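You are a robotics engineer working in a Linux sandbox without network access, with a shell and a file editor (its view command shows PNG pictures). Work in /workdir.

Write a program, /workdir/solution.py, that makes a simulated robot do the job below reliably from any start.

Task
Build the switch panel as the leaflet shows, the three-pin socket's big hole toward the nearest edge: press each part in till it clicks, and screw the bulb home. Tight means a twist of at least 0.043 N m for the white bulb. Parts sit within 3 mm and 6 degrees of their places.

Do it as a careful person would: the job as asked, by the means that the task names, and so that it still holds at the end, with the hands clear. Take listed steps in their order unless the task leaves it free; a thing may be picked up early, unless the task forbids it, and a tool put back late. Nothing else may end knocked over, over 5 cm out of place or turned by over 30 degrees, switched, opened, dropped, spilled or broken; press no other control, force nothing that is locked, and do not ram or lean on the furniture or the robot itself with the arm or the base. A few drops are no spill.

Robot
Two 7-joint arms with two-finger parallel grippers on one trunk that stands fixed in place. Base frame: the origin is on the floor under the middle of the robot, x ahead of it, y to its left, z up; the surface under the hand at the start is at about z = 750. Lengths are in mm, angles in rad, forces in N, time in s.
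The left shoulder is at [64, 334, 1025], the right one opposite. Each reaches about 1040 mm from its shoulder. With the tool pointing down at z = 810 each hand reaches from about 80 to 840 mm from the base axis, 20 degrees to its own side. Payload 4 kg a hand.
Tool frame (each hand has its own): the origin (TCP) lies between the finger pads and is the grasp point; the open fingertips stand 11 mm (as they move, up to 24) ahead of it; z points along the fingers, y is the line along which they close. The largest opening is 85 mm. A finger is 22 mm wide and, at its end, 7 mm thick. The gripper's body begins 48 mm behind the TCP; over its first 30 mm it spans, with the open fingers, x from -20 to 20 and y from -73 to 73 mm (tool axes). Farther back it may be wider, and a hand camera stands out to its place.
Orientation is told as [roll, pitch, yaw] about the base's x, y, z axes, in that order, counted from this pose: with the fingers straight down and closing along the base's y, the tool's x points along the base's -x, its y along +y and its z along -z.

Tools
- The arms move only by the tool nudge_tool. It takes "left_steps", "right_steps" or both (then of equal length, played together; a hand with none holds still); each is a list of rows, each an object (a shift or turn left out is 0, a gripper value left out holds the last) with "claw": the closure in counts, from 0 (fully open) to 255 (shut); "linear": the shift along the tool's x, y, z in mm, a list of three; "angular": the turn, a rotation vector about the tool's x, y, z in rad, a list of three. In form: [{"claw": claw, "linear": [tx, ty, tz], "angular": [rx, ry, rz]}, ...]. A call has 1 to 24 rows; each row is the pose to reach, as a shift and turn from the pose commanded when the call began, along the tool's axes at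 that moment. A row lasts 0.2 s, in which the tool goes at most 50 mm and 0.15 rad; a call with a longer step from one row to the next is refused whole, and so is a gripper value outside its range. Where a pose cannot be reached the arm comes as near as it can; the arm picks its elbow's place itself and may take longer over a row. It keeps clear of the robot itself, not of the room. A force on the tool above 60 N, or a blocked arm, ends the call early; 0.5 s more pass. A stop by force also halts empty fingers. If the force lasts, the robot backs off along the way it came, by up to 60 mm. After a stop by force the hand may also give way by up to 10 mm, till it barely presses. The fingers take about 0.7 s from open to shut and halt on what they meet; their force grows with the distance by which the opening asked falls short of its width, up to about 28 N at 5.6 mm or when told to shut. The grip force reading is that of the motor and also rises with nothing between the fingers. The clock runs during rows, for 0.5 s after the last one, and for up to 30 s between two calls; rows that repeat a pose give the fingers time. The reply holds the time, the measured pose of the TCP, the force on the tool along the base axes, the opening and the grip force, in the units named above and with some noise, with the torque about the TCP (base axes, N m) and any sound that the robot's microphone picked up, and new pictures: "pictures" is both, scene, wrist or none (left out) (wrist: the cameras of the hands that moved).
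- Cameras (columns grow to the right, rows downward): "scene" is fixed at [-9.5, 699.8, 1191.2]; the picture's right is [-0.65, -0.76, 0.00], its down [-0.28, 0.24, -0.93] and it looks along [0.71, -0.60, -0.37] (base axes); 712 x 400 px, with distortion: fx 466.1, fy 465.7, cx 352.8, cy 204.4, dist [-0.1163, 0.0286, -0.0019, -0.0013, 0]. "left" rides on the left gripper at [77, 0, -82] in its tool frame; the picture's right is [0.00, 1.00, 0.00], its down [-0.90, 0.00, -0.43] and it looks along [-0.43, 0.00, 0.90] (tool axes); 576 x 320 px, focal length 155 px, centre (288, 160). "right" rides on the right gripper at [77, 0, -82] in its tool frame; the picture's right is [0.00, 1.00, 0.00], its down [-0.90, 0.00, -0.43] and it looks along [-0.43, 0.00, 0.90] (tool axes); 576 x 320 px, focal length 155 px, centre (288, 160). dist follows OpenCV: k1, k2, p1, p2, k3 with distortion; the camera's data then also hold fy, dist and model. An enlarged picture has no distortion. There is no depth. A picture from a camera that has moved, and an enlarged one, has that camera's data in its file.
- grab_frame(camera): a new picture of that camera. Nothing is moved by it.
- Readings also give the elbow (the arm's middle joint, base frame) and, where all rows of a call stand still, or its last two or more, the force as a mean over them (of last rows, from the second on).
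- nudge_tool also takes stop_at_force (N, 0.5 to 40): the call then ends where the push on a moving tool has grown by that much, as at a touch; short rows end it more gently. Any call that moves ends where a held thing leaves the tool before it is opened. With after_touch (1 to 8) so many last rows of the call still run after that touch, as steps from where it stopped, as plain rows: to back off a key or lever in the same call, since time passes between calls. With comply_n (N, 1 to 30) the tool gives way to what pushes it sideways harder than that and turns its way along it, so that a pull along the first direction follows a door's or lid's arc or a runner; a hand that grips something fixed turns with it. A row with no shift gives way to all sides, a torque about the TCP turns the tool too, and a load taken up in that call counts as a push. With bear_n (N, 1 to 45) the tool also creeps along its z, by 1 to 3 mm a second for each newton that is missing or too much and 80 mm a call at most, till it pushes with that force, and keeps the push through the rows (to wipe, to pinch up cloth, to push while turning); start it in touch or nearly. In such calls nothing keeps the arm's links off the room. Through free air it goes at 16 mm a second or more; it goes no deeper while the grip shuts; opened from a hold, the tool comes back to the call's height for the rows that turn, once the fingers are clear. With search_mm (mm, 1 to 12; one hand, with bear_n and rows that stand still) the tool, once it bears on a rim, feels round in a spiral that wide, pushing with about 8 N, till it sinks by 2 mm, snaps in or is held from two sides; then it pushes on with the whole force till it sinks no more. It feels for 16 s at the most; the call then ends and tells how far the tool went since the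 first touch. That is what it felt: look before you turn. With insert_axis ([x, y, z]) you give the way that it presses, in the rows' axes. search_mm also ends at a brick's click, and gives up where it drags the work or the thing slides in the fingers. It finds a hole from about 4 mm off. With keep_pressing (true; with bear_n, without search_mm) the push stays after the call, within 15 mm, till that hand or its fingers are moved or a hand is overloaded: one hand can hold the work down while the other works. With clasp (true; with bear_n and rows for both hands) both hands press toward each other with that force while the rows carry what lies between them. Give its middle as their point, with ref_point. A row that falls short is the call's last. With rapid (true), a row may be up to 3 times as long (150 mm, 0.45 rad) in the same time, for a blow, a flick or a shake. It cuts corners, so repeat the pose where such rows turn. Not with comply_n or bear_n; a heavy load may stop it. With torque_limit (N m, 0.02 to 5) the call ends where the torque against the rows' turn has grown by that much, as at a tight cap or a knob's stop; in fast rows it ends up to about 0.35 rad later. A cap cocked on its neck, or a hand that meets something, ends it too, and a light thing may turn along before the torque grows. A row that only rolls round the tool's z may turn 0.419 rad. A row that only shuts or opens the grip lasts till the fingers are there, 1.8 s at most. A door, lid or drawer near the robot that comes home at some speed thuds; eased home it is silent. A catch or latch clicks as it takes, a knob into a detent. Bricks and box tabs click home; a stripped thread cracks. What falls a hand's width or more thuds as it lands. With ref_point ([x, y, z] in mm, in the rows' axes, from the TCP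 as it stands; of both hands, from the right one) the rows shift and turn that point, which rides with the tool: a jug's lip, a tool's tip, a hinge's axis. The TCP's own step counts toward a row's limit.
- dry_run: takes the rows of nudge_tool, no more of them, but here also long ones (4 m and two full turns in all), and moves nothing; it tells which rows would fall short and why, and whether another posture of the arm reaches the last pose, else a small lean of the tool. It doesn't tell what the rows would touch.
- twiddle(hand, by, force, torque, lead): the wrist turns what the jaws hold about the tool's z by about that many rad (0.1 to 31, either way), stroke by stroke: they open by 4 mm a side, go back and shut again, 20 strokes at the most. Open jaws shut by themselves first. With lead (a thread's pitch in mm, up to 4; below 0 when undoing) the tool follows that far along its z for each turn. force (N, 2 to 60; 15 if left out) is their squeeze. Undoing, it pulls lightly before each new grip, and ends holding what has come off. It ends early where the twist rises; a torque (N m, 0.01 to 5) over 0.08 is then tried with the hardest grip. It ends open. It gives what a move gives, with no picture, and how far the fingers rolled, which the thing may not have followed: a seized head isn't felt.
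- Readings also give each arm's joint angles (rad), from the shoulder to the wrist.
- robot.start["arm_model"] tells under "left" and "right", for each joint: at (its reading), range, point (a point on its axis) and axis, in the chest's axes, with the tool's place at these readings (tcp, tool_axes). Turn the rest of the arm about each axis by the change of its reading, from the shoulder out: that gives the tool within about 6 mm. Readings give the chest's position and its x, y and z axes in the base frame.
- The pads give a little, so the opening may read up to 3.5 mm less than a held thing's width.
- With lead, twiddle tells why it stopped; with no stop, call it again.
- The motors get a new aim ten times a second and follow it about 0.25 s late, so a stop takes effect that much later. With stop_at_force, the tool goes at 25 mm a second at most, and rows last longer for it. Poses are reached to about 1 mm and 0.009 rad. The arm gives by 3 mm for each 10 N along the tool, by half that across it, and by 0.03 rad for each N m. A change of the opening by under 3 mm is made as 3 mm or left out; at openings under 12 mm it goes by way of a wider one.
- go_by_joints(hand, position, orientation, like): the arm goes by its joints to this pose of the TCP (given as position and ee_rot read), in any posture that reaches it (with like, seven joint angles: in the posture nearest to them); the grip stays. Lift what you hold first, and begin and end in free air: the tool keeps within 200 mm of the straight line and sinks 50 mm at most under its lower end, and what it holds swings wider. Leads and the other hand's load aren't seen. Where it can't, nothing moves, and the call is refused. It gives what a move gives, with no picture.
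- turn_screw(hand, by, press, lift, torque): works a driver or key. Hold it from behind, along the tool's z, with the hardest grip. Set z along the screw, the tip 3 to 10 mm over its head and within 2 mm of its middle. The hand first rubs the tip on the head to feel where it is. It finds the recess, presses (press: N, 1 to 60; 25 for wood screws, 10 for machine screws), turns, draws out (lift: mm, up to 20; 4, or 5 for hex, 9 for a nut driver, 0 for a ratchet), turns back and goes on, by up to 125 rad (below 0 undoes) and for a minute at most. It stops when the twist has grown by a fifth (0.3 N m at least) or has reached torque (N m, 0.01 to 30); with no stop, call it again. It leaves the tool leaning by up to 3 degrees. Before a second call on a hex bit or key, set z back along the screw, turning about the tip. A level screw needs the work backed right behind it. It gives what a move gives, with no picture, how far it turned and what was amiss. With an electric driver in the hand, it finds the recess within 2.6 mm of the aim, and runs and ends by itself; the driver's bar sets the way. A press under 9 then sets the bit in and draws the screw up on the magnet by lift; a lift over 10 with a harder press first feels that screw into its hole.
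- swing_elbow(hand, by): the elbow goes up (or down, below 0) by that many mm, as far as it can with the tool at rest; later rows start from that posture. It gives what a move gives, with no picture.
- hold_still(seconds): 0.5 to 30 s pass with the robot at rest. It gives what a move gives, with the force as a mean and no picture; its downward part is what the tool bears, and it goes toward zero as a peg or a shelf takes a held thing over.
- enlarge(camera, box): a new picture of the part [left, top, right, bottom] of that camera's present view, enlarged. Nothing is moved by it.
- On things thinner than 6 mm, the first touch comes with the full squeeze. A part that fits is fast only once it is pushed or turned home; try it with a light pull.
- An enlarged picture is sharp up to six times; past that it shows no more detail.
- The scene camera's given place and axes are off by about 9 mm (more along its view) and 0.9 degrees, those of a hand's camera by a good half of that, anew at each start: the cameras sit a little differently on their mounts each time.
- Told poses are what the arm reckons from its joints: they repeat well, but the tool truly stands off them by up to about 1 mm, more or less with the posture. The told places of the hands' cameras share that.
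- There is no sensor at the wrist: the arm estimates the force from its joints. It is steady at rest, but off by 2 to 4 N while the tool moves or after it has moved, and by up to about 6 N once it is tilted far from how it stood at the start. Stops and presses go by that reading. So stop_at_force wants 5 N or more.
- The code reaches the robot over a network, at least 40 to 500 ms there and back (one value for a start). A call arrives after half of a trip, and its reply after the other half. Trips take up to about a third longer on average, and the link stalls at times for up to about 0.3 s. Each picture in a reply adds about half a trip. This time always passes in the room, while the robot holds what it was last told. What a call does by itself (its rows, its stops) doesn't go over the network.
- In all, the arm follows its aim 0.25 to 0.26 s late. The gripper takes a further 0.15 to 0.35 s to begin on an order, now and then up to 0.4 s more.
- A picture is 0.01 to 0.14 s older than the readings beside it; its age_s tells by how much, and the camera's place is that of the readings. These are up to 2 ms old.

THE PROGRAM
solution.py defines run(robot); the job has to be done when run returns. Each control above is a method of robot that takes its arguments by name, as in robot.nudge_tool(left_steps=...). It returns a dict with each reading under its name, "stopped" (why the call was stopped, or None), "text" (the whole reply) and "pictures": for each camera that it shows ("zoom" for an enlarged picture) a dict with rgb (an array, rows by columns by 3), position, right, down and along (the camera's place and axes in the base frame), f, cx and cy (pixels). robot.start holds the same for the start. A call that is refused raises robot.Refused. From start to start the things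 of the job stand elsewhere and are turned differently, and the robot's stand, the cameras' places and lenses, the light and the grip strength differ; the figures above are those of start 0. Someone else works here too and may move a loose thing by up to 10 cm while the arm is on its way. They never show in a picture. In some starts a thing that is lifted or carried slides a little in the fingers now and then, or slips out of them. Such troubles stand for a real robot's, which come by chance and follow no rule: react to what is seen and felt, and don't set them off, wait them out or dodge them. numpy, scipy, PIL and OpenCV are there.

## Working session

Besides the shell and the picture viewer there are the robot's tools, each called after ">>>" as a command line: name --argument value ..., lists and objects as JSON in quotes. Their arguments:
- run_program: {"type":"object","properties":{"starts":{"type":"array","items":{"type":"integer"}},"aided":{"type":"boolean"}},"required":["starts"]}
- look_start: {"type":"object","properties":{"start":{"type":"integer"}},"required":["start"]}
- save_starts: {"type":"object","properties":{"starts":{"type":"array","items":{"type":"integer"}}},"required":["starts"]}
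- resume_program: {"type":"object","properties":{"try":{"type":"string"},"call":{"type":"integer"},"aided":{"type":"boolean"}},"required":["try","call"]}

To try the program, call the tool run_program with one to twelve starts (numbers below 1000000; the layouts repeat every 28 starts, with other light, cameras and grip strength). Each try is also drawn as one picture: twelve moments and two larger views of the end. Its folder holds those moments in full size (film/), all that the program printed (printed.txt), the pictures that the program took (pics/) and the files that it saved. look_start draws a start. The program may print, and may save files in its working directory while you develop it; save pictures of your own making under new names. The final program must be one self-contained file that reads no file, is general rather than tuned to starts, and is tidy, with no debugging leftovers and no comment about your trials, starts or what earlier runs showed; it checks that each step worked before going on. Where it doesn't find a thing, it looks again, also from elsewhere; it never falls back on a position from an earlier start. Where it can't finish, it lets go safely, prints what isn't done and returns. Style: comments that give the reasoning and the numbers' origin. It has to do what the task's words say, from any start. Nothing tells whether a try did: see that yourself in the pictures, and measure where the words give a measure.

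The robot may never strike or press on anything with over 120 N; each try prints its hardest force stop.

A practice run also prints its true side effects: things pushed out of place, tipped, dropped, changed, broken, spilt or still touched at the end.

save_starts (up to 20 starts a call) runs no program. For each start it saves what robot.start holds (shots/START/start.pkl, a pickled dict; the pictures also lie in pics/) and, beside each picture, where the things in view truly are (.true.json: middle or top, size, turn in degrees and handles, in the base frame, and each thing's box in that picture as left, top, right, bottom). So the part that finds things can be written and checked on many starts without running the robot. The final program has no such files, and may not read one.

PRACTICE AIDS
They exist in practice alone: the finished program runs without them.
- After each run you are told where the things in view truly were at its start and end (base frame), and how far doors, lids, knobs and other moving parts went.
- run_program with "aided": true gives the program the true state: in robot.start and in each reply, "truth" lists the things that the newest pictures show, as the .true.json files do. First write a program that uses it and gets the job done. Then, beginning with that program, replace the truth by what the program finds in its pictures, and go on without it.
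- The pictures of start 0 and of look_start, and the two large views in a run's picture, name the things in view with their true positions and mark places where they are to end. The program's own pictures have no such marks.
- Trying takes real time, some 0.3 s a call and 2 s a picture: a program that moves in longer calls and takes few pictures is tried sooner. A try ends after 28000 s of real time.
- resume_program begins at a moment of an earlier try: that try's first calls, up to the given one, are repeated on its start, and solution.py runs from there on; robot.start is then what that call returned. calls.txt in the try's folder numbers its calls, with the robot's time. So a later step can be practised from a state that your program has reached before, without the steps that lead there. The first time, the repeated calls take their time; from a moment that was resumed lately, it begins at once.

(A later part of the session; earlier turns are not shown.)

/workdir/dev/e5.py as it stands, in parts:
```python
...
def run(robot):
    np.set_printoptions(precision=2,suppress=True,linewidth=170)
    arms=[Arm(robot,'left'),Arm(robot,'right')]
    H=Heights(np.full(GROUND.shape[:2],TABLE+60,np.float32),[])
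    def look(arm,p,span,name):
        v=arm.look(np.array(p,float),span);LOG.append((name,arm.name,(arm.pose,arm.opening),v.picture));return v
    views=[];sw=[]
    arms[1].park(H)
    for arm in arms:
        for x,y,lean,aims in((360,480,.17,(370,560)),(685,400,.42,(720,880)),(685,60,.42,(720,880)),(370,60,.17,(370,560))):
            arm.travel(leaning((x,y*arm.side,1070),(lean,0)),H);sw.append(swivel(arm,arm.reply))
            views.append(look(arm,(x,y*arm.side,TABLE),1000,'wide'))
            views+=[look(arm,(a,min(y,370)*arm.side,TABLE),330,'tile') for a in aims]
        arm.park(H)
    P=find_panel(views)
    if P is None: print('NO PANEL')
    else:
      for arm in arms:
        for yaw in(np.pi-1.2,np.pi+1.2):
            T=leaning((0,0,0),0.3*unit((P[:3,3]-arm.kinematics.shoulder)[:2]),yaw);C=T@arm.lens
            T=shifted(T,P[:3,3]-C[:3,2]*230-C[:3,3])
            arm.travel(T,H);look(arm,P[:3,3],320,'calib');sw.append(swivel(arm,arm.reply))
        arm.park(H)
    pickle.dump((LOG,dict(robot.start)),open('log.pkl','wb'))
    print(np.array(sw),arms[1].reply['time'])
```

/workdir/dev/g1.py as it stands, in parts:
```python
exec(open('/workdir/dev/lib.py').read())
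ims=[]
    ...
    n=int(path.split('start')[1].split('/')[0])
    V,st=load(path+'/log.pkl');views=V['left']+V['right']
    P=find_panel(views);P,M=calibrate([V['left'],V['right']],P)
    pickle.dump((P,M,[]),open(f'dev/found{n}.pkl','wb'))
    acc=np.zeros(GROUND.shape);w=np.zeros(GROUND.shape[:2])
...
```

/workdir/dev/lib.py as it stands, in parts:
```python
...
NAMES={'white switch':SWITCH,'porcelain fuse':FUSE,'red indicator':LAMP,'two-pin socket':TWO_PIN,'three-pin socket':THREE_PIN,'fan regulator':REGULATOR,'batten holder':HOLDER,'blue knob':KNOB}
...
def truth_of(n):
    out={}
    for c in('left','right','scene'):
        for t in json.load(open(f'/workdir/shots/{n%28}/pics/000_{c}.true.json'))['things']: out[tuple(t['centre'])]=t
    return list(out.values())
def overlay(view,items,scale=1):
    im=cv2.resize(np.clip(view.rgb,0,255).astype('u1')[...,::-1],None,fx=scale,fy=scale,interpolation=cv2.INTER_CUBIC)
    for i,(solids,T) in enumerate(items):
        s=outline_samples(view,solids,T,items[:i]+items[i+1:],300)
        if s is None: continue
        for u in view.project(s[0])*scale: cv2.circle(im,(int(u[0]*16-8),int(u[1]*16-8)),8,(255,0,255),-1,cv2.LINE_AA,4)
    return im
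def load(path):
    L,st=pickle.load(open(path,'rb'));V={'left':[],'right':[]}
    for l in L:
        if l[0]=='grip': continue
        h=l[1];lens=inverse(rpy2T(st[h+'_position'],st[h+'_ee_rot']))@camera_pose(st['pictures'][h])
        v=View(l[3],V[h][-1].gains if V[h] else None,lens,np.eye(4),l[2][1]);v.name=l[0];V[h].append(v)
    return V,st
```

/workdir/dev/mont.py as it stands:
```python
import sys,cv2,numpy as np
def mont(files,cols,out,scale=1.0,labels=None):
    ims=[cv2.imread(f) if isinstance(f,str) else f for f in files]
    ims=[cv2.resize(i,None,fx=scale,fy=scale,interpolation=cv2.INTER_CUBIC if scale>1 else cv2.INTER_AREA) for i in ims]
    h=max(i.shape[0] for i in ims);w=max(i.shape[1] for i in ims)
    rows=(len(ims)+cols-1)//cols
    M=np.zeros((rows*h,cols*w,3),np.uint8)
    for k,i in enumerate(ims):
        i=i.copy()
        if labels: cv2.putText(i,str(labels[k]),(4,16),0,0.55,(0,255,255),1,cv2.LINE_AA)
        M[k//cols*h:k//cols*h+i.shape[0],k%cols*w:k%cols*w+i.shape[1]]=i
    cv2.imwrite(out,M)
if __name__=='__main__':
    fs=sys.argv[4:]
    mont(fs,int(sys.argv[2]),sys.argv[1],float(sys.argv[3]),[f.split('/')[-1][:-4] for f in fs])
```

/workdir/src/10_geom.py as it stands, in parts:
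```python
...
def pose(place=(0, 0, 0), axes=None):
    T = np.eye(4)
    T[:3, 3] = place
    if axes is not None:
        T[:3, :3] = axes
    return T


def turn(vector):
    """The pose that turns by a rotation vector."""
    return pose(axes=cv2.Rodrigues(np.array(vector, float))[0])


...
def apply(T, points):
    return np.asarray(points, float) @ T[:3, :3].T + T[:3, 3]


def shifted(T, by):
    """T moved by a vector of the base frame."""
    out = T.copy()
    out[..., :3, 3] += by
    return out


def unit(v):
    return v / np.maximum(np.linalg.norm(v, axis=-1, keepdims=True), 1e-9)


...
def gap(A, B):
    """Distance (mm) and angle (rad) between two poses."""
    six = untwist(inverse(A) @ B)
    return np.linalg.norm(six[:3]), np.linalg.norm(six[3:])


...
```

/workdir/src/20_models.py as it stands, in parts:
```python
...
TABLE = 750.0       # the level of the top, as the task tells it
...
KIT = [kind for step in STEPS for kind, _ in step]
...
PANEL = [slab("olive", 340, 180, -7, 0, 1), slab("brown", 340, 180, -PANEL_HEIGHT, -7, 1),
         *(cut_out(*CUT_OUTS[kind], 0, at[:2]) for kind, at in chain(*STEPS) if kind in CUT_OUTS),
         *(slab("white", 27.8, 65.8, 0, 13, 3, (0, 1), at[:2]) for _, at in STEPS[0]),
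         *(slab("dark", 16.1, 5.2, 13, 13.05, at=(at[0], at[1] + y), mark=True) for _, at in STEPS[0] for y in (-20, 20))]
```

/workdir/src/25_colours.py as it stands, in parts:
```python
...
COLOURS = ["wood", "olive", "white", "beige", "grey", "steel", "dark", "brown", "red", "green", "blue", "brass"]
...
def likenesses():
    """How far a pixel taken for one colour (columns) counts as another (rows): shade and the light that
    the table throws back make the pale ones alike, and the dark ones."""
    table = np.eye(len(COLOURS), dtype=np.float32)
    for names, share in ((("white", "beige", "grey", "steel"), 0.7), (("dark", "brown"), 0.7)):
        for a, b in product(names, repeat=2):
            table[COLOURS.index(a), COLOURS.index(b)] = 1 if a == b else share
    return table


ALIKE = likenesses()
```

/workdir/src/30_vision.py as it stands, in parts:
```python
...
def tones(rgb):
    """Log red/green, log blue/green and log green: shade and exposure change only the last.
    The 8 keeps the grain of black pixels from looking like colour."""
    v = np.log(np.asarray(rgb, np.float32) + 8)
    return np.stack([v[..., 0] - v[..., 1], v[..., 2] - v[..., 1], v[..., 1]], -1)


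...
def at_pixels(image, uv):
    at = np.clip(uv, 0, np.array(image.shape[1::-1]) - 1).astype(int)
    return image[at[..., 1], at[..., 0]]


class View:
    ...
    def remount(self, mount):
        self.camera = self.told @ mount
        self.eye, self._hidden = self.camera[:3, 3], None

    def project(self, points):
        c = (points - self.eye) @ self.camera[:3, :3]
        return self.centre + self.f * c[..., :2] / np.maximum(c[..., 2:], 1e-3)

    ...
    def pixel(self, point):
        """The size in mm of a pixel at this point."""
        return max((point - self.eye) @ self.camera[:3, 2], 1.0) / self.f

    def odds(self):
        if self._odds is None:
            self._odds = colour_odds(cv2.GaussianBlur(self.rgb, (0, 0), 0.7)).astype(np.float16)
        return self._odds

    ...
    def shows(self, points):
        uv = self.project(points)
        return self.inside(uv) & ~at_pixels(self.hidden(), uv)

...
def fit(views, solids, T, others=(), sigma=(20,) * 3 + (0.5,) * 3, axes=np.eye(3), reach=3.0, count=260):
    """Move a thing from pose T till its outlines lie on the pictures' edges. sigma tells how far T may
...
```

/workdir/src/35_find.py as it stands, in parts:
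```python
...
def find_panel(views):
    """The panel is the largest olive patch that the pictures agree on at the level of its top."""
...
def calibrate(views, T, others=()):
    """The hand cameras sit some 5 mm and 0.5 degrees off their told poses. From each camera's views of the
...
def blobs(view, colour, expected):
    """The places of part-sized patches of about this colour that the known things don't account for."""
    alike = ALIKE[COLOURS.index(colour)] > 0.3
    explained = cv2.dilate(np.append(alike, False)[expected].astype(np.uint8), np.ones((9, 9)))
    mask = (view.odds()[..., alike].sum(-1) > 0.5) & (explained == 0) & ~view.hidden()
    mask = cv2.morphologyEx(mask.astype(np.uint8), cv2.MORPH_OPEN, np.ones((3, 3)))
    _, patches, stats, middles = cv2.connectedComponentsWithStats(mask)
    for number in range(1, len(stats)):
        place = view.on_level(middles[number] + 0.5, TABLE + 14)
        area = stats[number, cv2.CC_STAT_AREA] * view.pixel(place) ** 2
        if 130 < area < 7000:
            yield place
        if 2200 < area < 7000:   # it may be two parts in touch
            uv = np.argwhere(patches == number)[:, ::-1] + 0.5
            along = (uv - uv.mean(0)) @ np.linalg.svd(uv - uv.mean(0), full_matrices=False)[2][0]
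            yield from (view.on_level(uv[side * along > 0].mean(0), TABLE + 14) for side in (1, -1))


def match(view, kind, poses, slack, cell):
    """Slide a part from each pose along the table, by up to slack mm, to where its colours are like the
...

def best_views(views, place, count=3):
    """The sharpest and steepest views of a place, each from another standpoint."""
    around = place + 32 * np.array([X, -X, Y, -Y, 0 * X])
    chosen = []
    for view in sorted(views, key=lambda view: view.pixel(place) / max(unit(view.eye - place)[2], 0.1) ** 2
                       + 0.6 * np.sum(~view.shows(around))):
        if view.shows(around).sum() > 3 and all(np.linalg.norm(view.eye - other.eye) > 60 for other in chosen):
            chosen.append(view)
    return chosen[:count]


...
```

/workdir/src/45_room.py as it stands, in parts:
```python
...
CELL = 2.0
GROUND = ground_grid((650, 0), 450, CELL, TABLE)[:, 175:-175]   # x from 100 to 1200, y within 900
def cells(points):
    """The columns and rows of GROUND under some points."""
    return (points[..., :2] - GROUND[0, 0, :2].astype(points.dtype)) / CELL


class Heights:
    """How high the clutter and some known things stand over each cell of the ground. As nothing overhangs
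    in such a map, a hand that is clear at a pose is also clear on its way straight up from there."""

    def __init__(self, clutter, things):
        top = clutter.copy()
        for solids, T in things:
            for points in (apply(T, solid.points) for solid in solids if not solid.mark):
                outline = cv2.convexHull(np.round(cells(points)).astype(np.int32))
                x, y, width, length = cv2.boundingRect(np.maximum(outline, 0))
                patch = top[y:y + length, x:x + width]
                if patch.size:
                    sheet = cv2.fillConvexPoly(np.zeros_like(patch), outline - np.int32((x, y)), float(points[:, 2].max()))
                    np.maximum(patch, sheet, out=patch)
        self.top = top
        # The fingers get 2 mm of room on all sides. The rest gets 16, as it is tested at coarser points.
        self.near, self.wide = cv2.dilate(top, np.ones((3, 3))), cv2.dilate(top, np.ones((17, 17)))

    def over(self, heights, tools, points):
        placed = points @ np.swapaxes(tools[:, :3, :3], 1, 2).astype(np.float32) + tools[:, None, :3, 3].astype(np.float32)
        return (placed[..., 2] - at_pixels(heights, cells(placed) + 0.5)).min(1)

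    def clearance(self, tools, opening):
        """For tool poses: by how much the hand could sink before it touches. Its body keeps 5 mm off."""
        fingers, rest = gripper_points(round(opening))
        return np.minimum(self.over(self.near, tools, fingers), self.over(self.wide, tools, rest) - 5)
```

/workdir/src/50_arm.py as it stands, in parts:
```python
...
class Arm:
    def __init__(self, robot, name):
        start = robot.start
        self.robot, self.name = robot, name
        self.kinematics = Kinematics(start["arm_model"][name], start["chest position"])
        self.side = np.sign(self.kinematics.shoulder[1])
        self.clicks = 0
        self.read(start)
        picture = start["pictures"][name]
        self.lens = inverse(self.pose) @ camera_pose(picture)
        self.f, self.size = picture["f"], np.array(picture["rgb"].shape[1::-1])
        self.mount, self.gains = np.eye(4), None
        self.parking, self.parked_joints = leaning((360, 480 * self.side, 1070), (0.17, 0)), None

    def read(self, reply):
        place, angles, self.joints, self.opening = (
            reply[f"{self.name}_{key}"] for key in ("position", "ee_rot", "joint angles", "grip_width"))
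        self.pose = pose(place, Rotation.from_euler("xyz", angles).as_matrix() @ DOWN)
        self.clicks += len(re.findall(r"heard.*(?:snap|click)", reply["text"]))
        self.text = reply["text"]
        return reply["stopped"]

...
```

View /workdir/view/a.png

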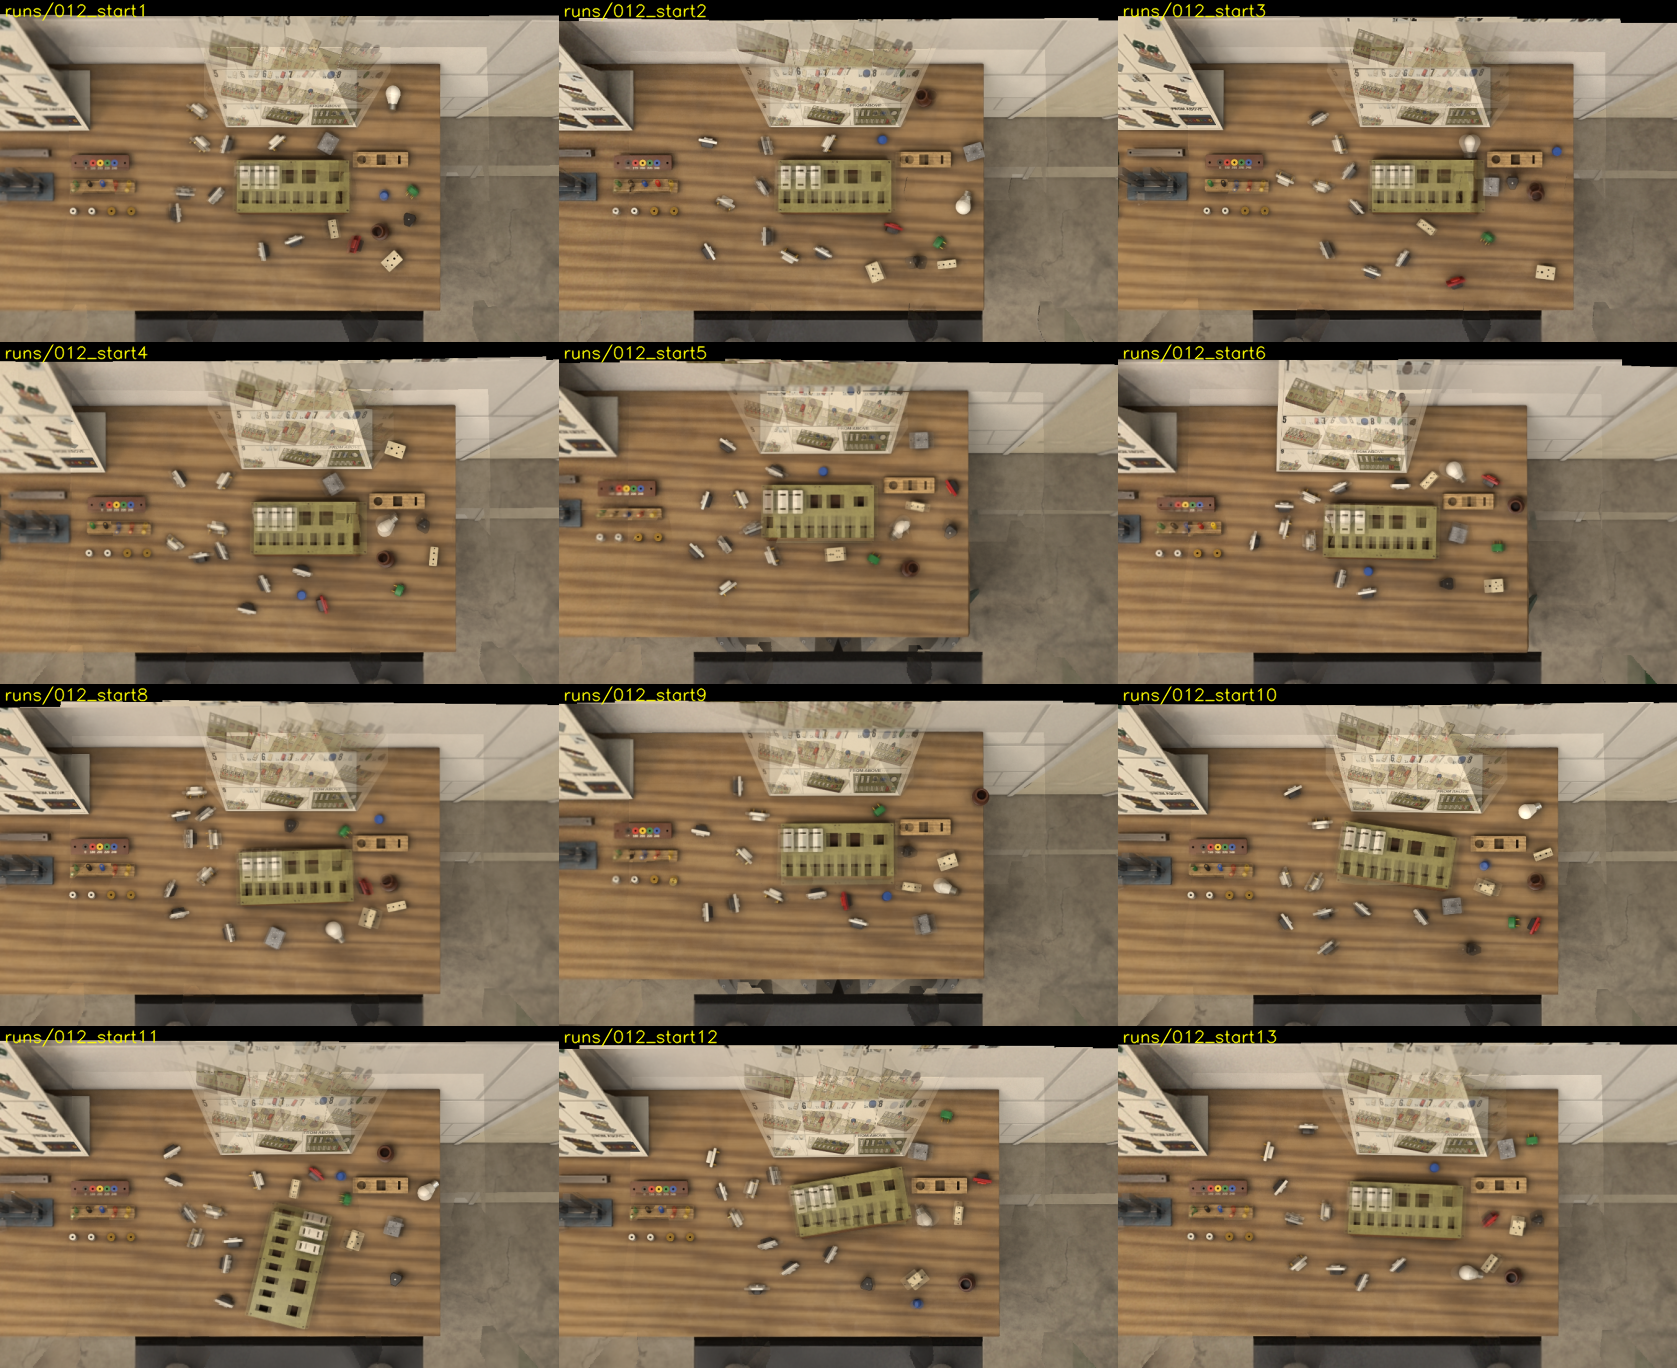

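```bash
cd /workdir && export OMP_NUM_THREADS=1 OPENBLAS_NUM_THREADS=1 && python3 - <<'E'
import re
s=open('src/45_room.py').read()
s=s.replace('''class Heights:''','''def patch(mm):
    return np.ones((round(mm / CELL) | 1,) * 2, np.uint8)


def opened(mask, mm):
    """What is left of a mask where it is at least so wide."""
    return cv2.morphologyEx(mask.astype(np.uint8), cv2.MORPH_OPEN, patch(mm)) > 0


def closed(mask, mm):
    return cv2.morphologyEx(mask.astype(np.uint8), cv2.MORPH_CLOSE, patch(mm)) > 0


def find_table(views):
    """The cells of the ground where some picture shows wood, and those of the table's whole top."""
    wood = np.zeros(GROUND.shape[:2], bool)
    for view in views:
        wood |= view.shows(GROUND) & (at_pixels(view.odds()[..., 0], view.project(GROUND)) > 0.6)
    wood = opened(wood, 10)
    patches = ndimage.label(opened(wood, 30))[0]
    largest = np.argwhere(patches == 1 + np.argmax(np.bincount(patches.ravel(), minlength=2)[1:]))[:, ::-1]
    top = cv2.fillConvexPoly(np.zeros(wood.shape, np.uint8), cv2.convexHull(largest.astype(np.int32)), 1)
    return wood, top > 0


def find_leaflets(wood, top, panel):
    """The heights of what is large and has the table in front of it: the leaflets, which lean back by
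    35 degrees (taken as 30), and the wall."""
    covered = Heights(np.zeros(wood.shape, np.float32), [(PANEL, panel)]).wide > 0
    large = opened(~wood & ~covered & (np.cumsum(top, axis=1) > 300 / CELL), 90)
    large = cv2.dilate(large.astype(np.uint8), patch(30)).astype(bool) & ~wood
    return np.minimum(np.cumsum(large, axis=1) * CELL * np.tan(np.pi / 3), 400) + 15 * large


def find_clutter(views, things, top):
    """Where the steepest pictures show something other than known things and plain wood. That takes in the
    rack, which has the table's colour but sharp edges."""
    odd, weights = np.zeros((2, *top.shape))
    for view in views:
        uv = view.project(GROUND)
        unknown = cv2.dilate((view.expected(things) >= 0).astype(np.uint8), np.ones((7, 7))) == 0
        weight = (view.shows(GROUND) & at_pixels(unknown, uv)) * unit(view.eye - GROUND)[..., 2] ** 10 * view.f ** 2
        shade = tones(cv2.GaussianBlur(view.rgb, (0, 0), 1))[..., 2]
        odd += weight * at_pixels((view.odds()[..., 0] < 0.4) | (np.hypot(*np.gradient(shade)) > 0.05), uv)
        weights += weight
    near_known = cv2.dilate(Heights(np.zeros(top.shape, np.float32), things).top, patch(22)) > 0
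    return opened(closed((odd > 0.5 * weights) & ~near_known & cv2.erode(top.astype(np.uint8), patch(22)).astype(bool), 20), 10) & ~near_known


class Heights:''').replace("patch = top[y","part = top[y").replace("if patch.size","if part.size").replace("zeros_like(patch)","zeros_like(part)").replace("np.maximum(patch, sheet, out=patch)","np.maximum(part, sheet, out=part)").replace("np.ones((3, 3))), cv2.dilate(top, np.ones((17, 17)))","patch(6)), cv2.dilate(top, patch(34))")
open('src/45_room.py','w').write(s)
s=open('src/25_colours.py').read()
s=s.replace('''("dark", "brown"), 0.7)):''','''("dark", "brown"), 0.7)):''').replace("    return table\n","    # Black plastic glints grey.\n    table[COLOURS.index(\"dark\"), [COLOURS.index(\"grey\"), COLOURS.index(\"steel\")]] = 0.3\n    return table\n")
open('src/25_colours.py','w').write(s)
s=open('src/35_find.py').read()
a=s.index('def best_views');
s=s[:a]+'''def best_views(views, place):
    """The sharpest and steepest views of a place, each from another standpoint: three if they are good."""
    around = place + 32 * np.array([X, -X, Y, -Y, 0 * X])
    costs = [view.pixel(place) / max(unit(view.eye - place)[2], 0.1) ** 2 + 0.6 * np.sum(~view.shows(around)) for view in views]
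    chosen = []
    for cost, view in sorted(zip(costs, views), key=lambda pair: pair[0]):
        good = cost < min(costs) * (4 if len(chosen) < 2 else 2)
        if good and view.shows(around).sum() > 3 and all(np.linalg.norm(view.eye - other.eye) > 60 for other in chosen):
            chosen.append(view)
    return chosen[:3]


def explain(views, kinds, place, known):
    """The ways in which one of some kinds of part may lie at a place: (score, kind, pose) triples."""
    views = best_views(views, place)
    if not views:
        return []
    guesses = []
    for kind in kinds:
        for number, rest in enumerate(kind.rests):
            turns = 24 // kind.turns if abs(rest[2, 2]) > 0.999 else 24
            poses = [pose((*place[:2], TABLE)) @ turn(Z * k * np.pi / 12) @ rest for k in range(turns)]
            found = sorted(match(views[0], kind, poses, 18, 2.2), key=lambda f: -f[0])
            # The runner-up is worth a fit only if it is turned quite another way.
            others = [f for f in found if gap(f[1], found[0][1])[1] > 0.6]
            guesses += [(score, kind, T) for score, T in found[:1] + others[:1]]

    def likeness(kind, T):
        return np.mean([match(view, kind, [T], 2, 1.4)[0][0] for view in views])

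    guesses.sort(key=lambda g: -g[0])
    guesses = [(score, kind, T) for score, kind, T in guesses[:14] if score > max(0.3, 0.7 * guesses[0][0])]
    guesses = sorted(((score + match(views[-1], kind, [T], 6, 2.2)[0][0], score, kind, T) for score, kind, T in guesses),
                     key=lambda g: -g[0])
    out = []
    for _, score, kind, T in guesses[:6]:
        # It may lie on something. Then it is nearer along the first view's ray, as the other views tell.
        rise = 0
        if len(views) > 1 and likeness(kind, T) < 0.8 * score:
            ray = views[0].eye - apply(T, kind.middle)
            rise = max(range(0, 70, 7), key=lambda h: likeness(kind, shifted(T, ray * h / ray[2])) + 0.06 * (h == 0))
            T = shifted(T, ray * rise / ray[2])
        sigma = (6, 6, 6, .15, .15, .3) if rise else (6, 6, 1, .02, .02, .3)
        T, quality = fit(views, kind.solids, T, known, sigma, reach=5, count=120)
        out.append((quality * max(likeness(kind, T), 0), kind, T))
    return out


def find_parts(views, wanted, known, allowed):
    """The best (kind, pose, score) triples, at most one for each entry of wanted, among the things that
    are not known and lie on allowed cells of the ground."""
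    families = {}
    for kind in dict.fromkeys(wanted):
        families.setdefault(tuple(ALIKE[COLOURS.index(kind.colour)] > 0.5), []).append(kind)
    guesses, expected = [], [view.expected(known) for view in views]
    for kinds in families.values():
        places = [(view.pixel(place) / unit(view.eye - place)[2] ** 2, place) for view, colours in zip(views, expected)
                  for place in blobs(view, kinds[0].colour, colours) if at_pixels(allowed, cells(place))]
        tried = [(apply(T, kind.middle), 30) for score, kind, T in guesses if score > 0.55]
        for _, place in sorted(places, key=lambda pair: pair[0]):
            if all(np.linalg.norm(place - other) > radius for other, radius in tried):
                found = explain(views, kinds, place, known)
                tried += [(place, 20)] + [(apply(T, kind.middle), 30) for score, kind, T in found if score > 0.5]
                guesses += found
    found, wanted = [], list(wanted)
    for score, kind, T in sorted(guesses, key=lambda g: -g[0]):
        middle = apply(T, kind.middle)
        if score > 0.25 and kind in wanted and all(np.linalg.norm(middle - apply(U, k.middle)) > 26 for k, U, _ in found):
            wanted.remove(kind)
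            found.append((kind, T, score))
    return found
'''
s=s.replace('alike = ALIKE[COLOURS.index(colour)] > 0.3','alike = ALIKE[COLOURS.index(colour)] > 0.5')
open('src/35_find.py','w').write(s)
E
cat > dev/d1.py <<'E'
exec(open('/workdir/dev/lib.py').read())
import os
for path in sys.argv[1:]:
    n=int(path.split('start')[1].split('/')[0]);t=time.time()
    V,st=load(path+'/log.pkl');views=V['left']+V['right'];tr=truth_of(n)
    P=find_panel(views)
    if P is None: print(n,'NO PANEL');continue
    P,M=calibrate([V['left'],V['right']],P);t1=time.time()
    sv=[v for v in views if v.name!='calib']
    wood,top=find_table(sv);tall=find_leaflets(wood,top,P);t2=time.time()
    allowed=(cv2.dilate(top.astype('u1'),patch(30))>0)&(tall==0)&(np.abs(GROUND[...,1])<620)
    F=find_parts([v for v in views if v.name!='wide'],KIT,[(PANEL,P)],allowed);t3=time.time()
    items=[(PANEL,P)]+[(k.solids,T) for k,T,s in F]
    cl=find_clutter(sv,items,top);clutter=(TABLE+np.maximum(tall,50*cl)).astype('f4')
    out=[]
    for k,T,s in F:
        c=apply(T,k.middle);d=[np.linalg.norm(c-x['centre']) for x in tr if NAMES.get(x['name']) is k];up=apply(T,k.points)[:,2].min()-750
        if s<.55 or d and min(d)>4 or abs(up)>3: out.append('%s %.2f'%(k.name,s)+(' OFF %.0f'%min(d) if d and min(d)>4 else ' up%.0f'%up if abs(up)>3 else ''))
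    miss=list(KIT);[miss.remove(k) for k,T,s in F]
    print(n,P[:3,3]-[x['centre'] for x in tr if 'box' in x['name']][0],'time %.0f %.0f %.0f %.0f'%(t1-t,t2-t1,t3-t2,time.time()-t3),'MISS',[k.name for k in miss],' | '.join(out),flush=True)
    pickle.dump((P,M,[(k.name,T,s) for k,T,s in F]),open(f'dev/found{n}.pkl','wb'));pickle.dump((clutter,top,allowed,st['arm_model']),open(f'dev/room{n}.pkl','wb'))
    h=Heights(clutter,items).top-TABLE
    im=np.stack([np.clip(h*3,0,255),np.clip(h*3,0,255)*~cl,60*top+np.clip(h*.5,0,195)],-1).astype('u1')
    cv2.imwrite(f'view/h{n}.png',im.transpose(1,0,2)[::-1,::-1])
E
(python3 dev/d1.py runs/012_start{1,2,3,4,5,6} runs/011_start{0,7} > /tmp/o1 2>&1 & python3 dev/d1.py runs/012_start{8,9,10,11,12,13} runs/011_start{19,27} > /tmp/o2 2>&1; wait); cat /tmp/o1 /tmp/o2; python3 dev/mont.py view/a.png 3 .55 view/h{1,2,3,4,5,6,8,9,10,11,12,13}.png
```

```text
1 [ 0.07 -0.32 15.  ] time 4 1 10 2 MISS [] batten holder 0.51
2 [-0.12  0.35 15.  ] time 4 1 10 1 MISS ['fan regulator'] white switch 0.53 | batten holder 0.52 | black plug 0.47
3 [ 0.59 -0.84 15.  ] time 4 1 11 1 MISS [] fan regulator 0.52 | white switch 0.46 | black plug 0.40 | batten holder 0.39
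4 [ 0.59 -0.27 15.  ] time 4 1 9 2 MISS [] fuse 0.51 | black plug 0.49 | batten holder 0.47
5 [ 0.01  0.6  15.  ] time 5 1 15 2 MISS [] bulb 0.53 | white switch 0.52 | white switch 0.50 | black plug 0.45 | batten holder 0.42
6 [ 0.44  0.49 15.  ] time 5 1 13 2 MISS [] white switch 0.53 | batten holder 0.51
0 [ 0.31  0.63 15.  ] time 5 1 12 2 MISS [] green plug 0.48 | batten holder 0.45 | two-pin socket 0.39 | black plug 0.38
7 [-0.34  0.2  15.  ] time 5 1 15 2 MISS [] batten holder 0.54 | red indicator 0.53
8 [ 0.13  0.3  15.  ] time 4 1 10 2 MISS [] white switch 0.52 | batten holder 0.48
9 [-0.36  1.   15.  ] time 4 1 13 1 MISS [] white switch 0.43 | black plug 0.40
10 [-0.1  0.2 15. ] time 4 1 10 1 MISS [] black plug 0.49 | white switch 0.47
11 [-0.2   0.35 15.  ] time 4 1 15 2 MISS [] black plug 0.34
12 [-0.37  0.27 15.  ] time 5 1 15 2 MISS [] black plug 0.50 | white switch 0.36
13 [ 0.65 -0.98 15.  ] time 5 1 14 2 MISS [] black plug 0.50
19 [-0.47  0.22 15.  ] time 5 1 18 2 MISS [] 
27 [-0.19  0.57 15.  ] time 5 1 15 2 MISS [] batten holder 0.55 | black plug 0.54 | white switch 0.42
```

View /workdir/view/a.png

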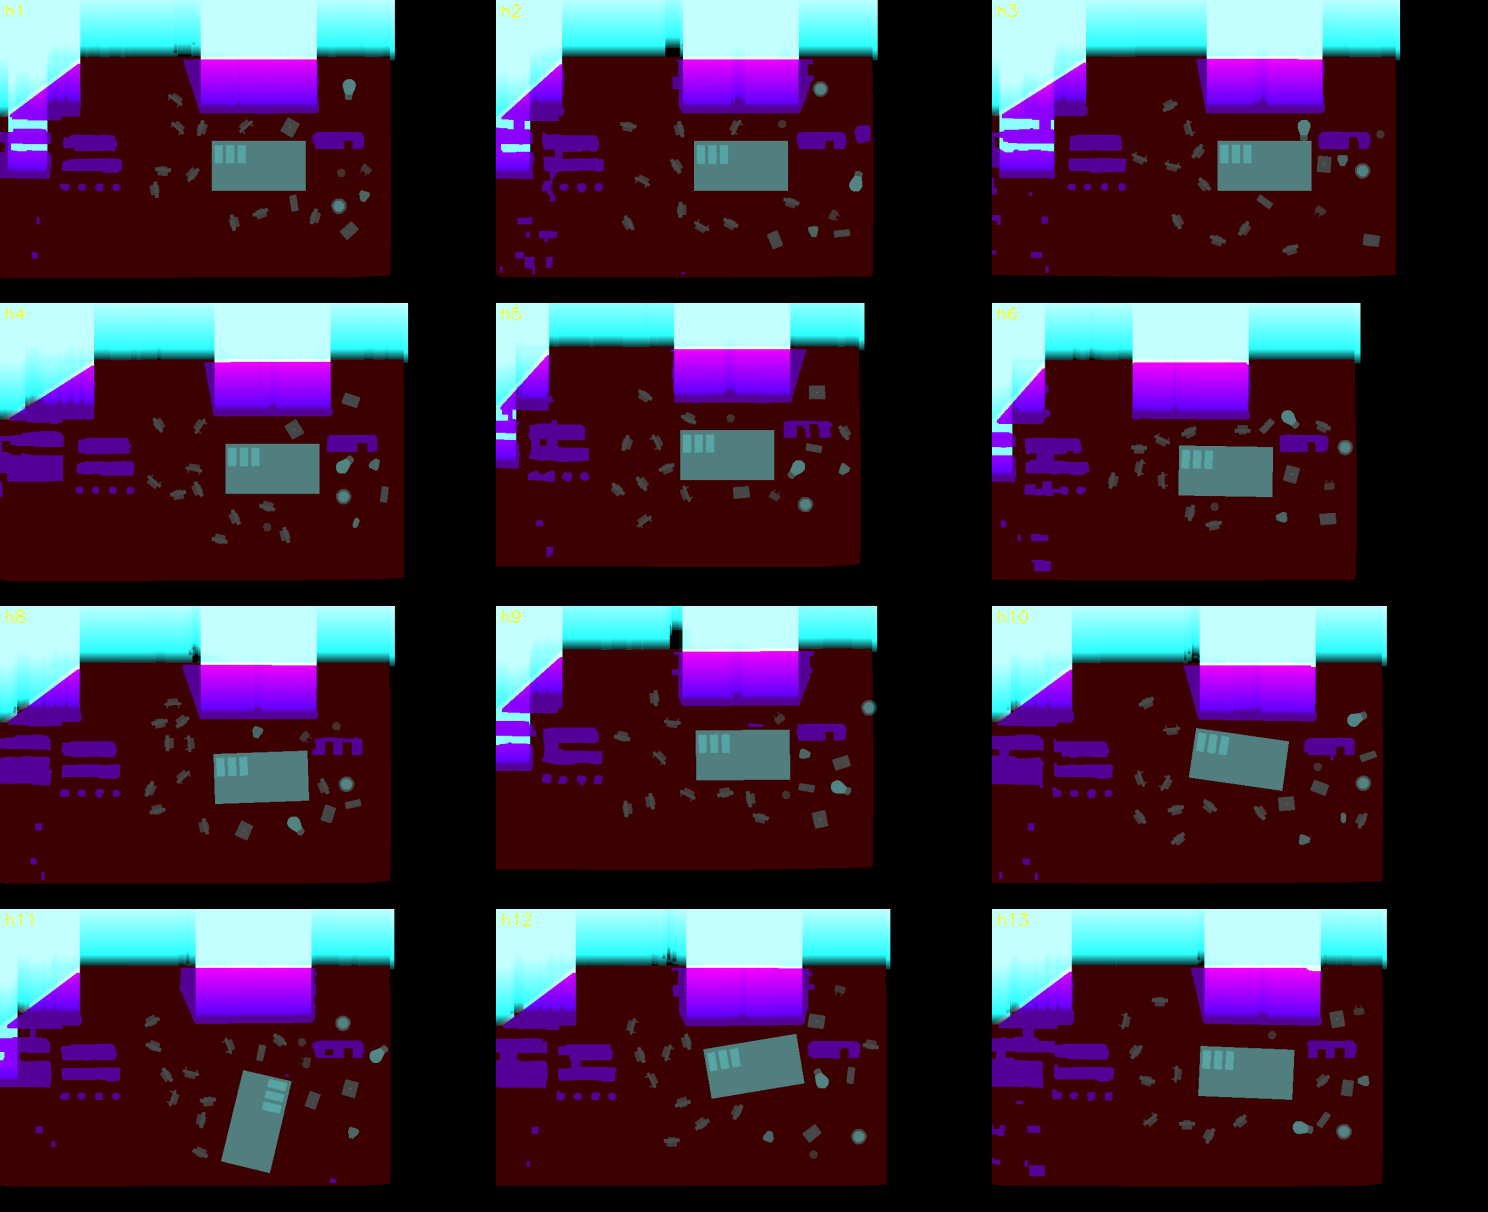

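```bash
cd /workdir && export OMP_NUM_THREADS=1 OPENBLAS_NUM_THREADS=1 && cat > dev/d3.py <<'E'
exec(open('/workdir/dev/lib.py').read())
K={k.name:k for k in KIT};ims=[];lab=[]
for path in sorted(glob.glob('runs/01[12]_start*')):
    n=int(path.split('start')[1].split('/')[0]);V,st=load(path+'/log.pkl');P,M,F=pickle.load(open(f'dev/found{n}.pkl','rb'))
    for h,m in zip(('left','right'),M):
        for v in V[h]: v.remount(m)
    views=[v for v in V['left']+V['right'] if v.name!='wide']
    for name,T,s in F:
        if name in sys.argv[1:]:
            k=K[name];place=apply(T,k.middle)
            for v in best_views(views,place)[:2]:
                z=3.2*v.pixel(place);v.rgb=v.rgb*1.5
                im=overlay(v,[(k.solids,T)],z);c=(v.project(place)*z).astype(int);im=np.pad(im,((100,100),(100,100),(0,0)));ims.append(im[c[1]:c[1]+200,c[0]:c[0]+200]);lab.append('%d %.2f %s'%(n,s,T[2,:3].round(1)))
                v.rgb=v.rgb/1.5
mont(ims,8,'view/b.png',1,lab)
E
python3 dev/d3.py "black plug"
```

```text
(no output)
```

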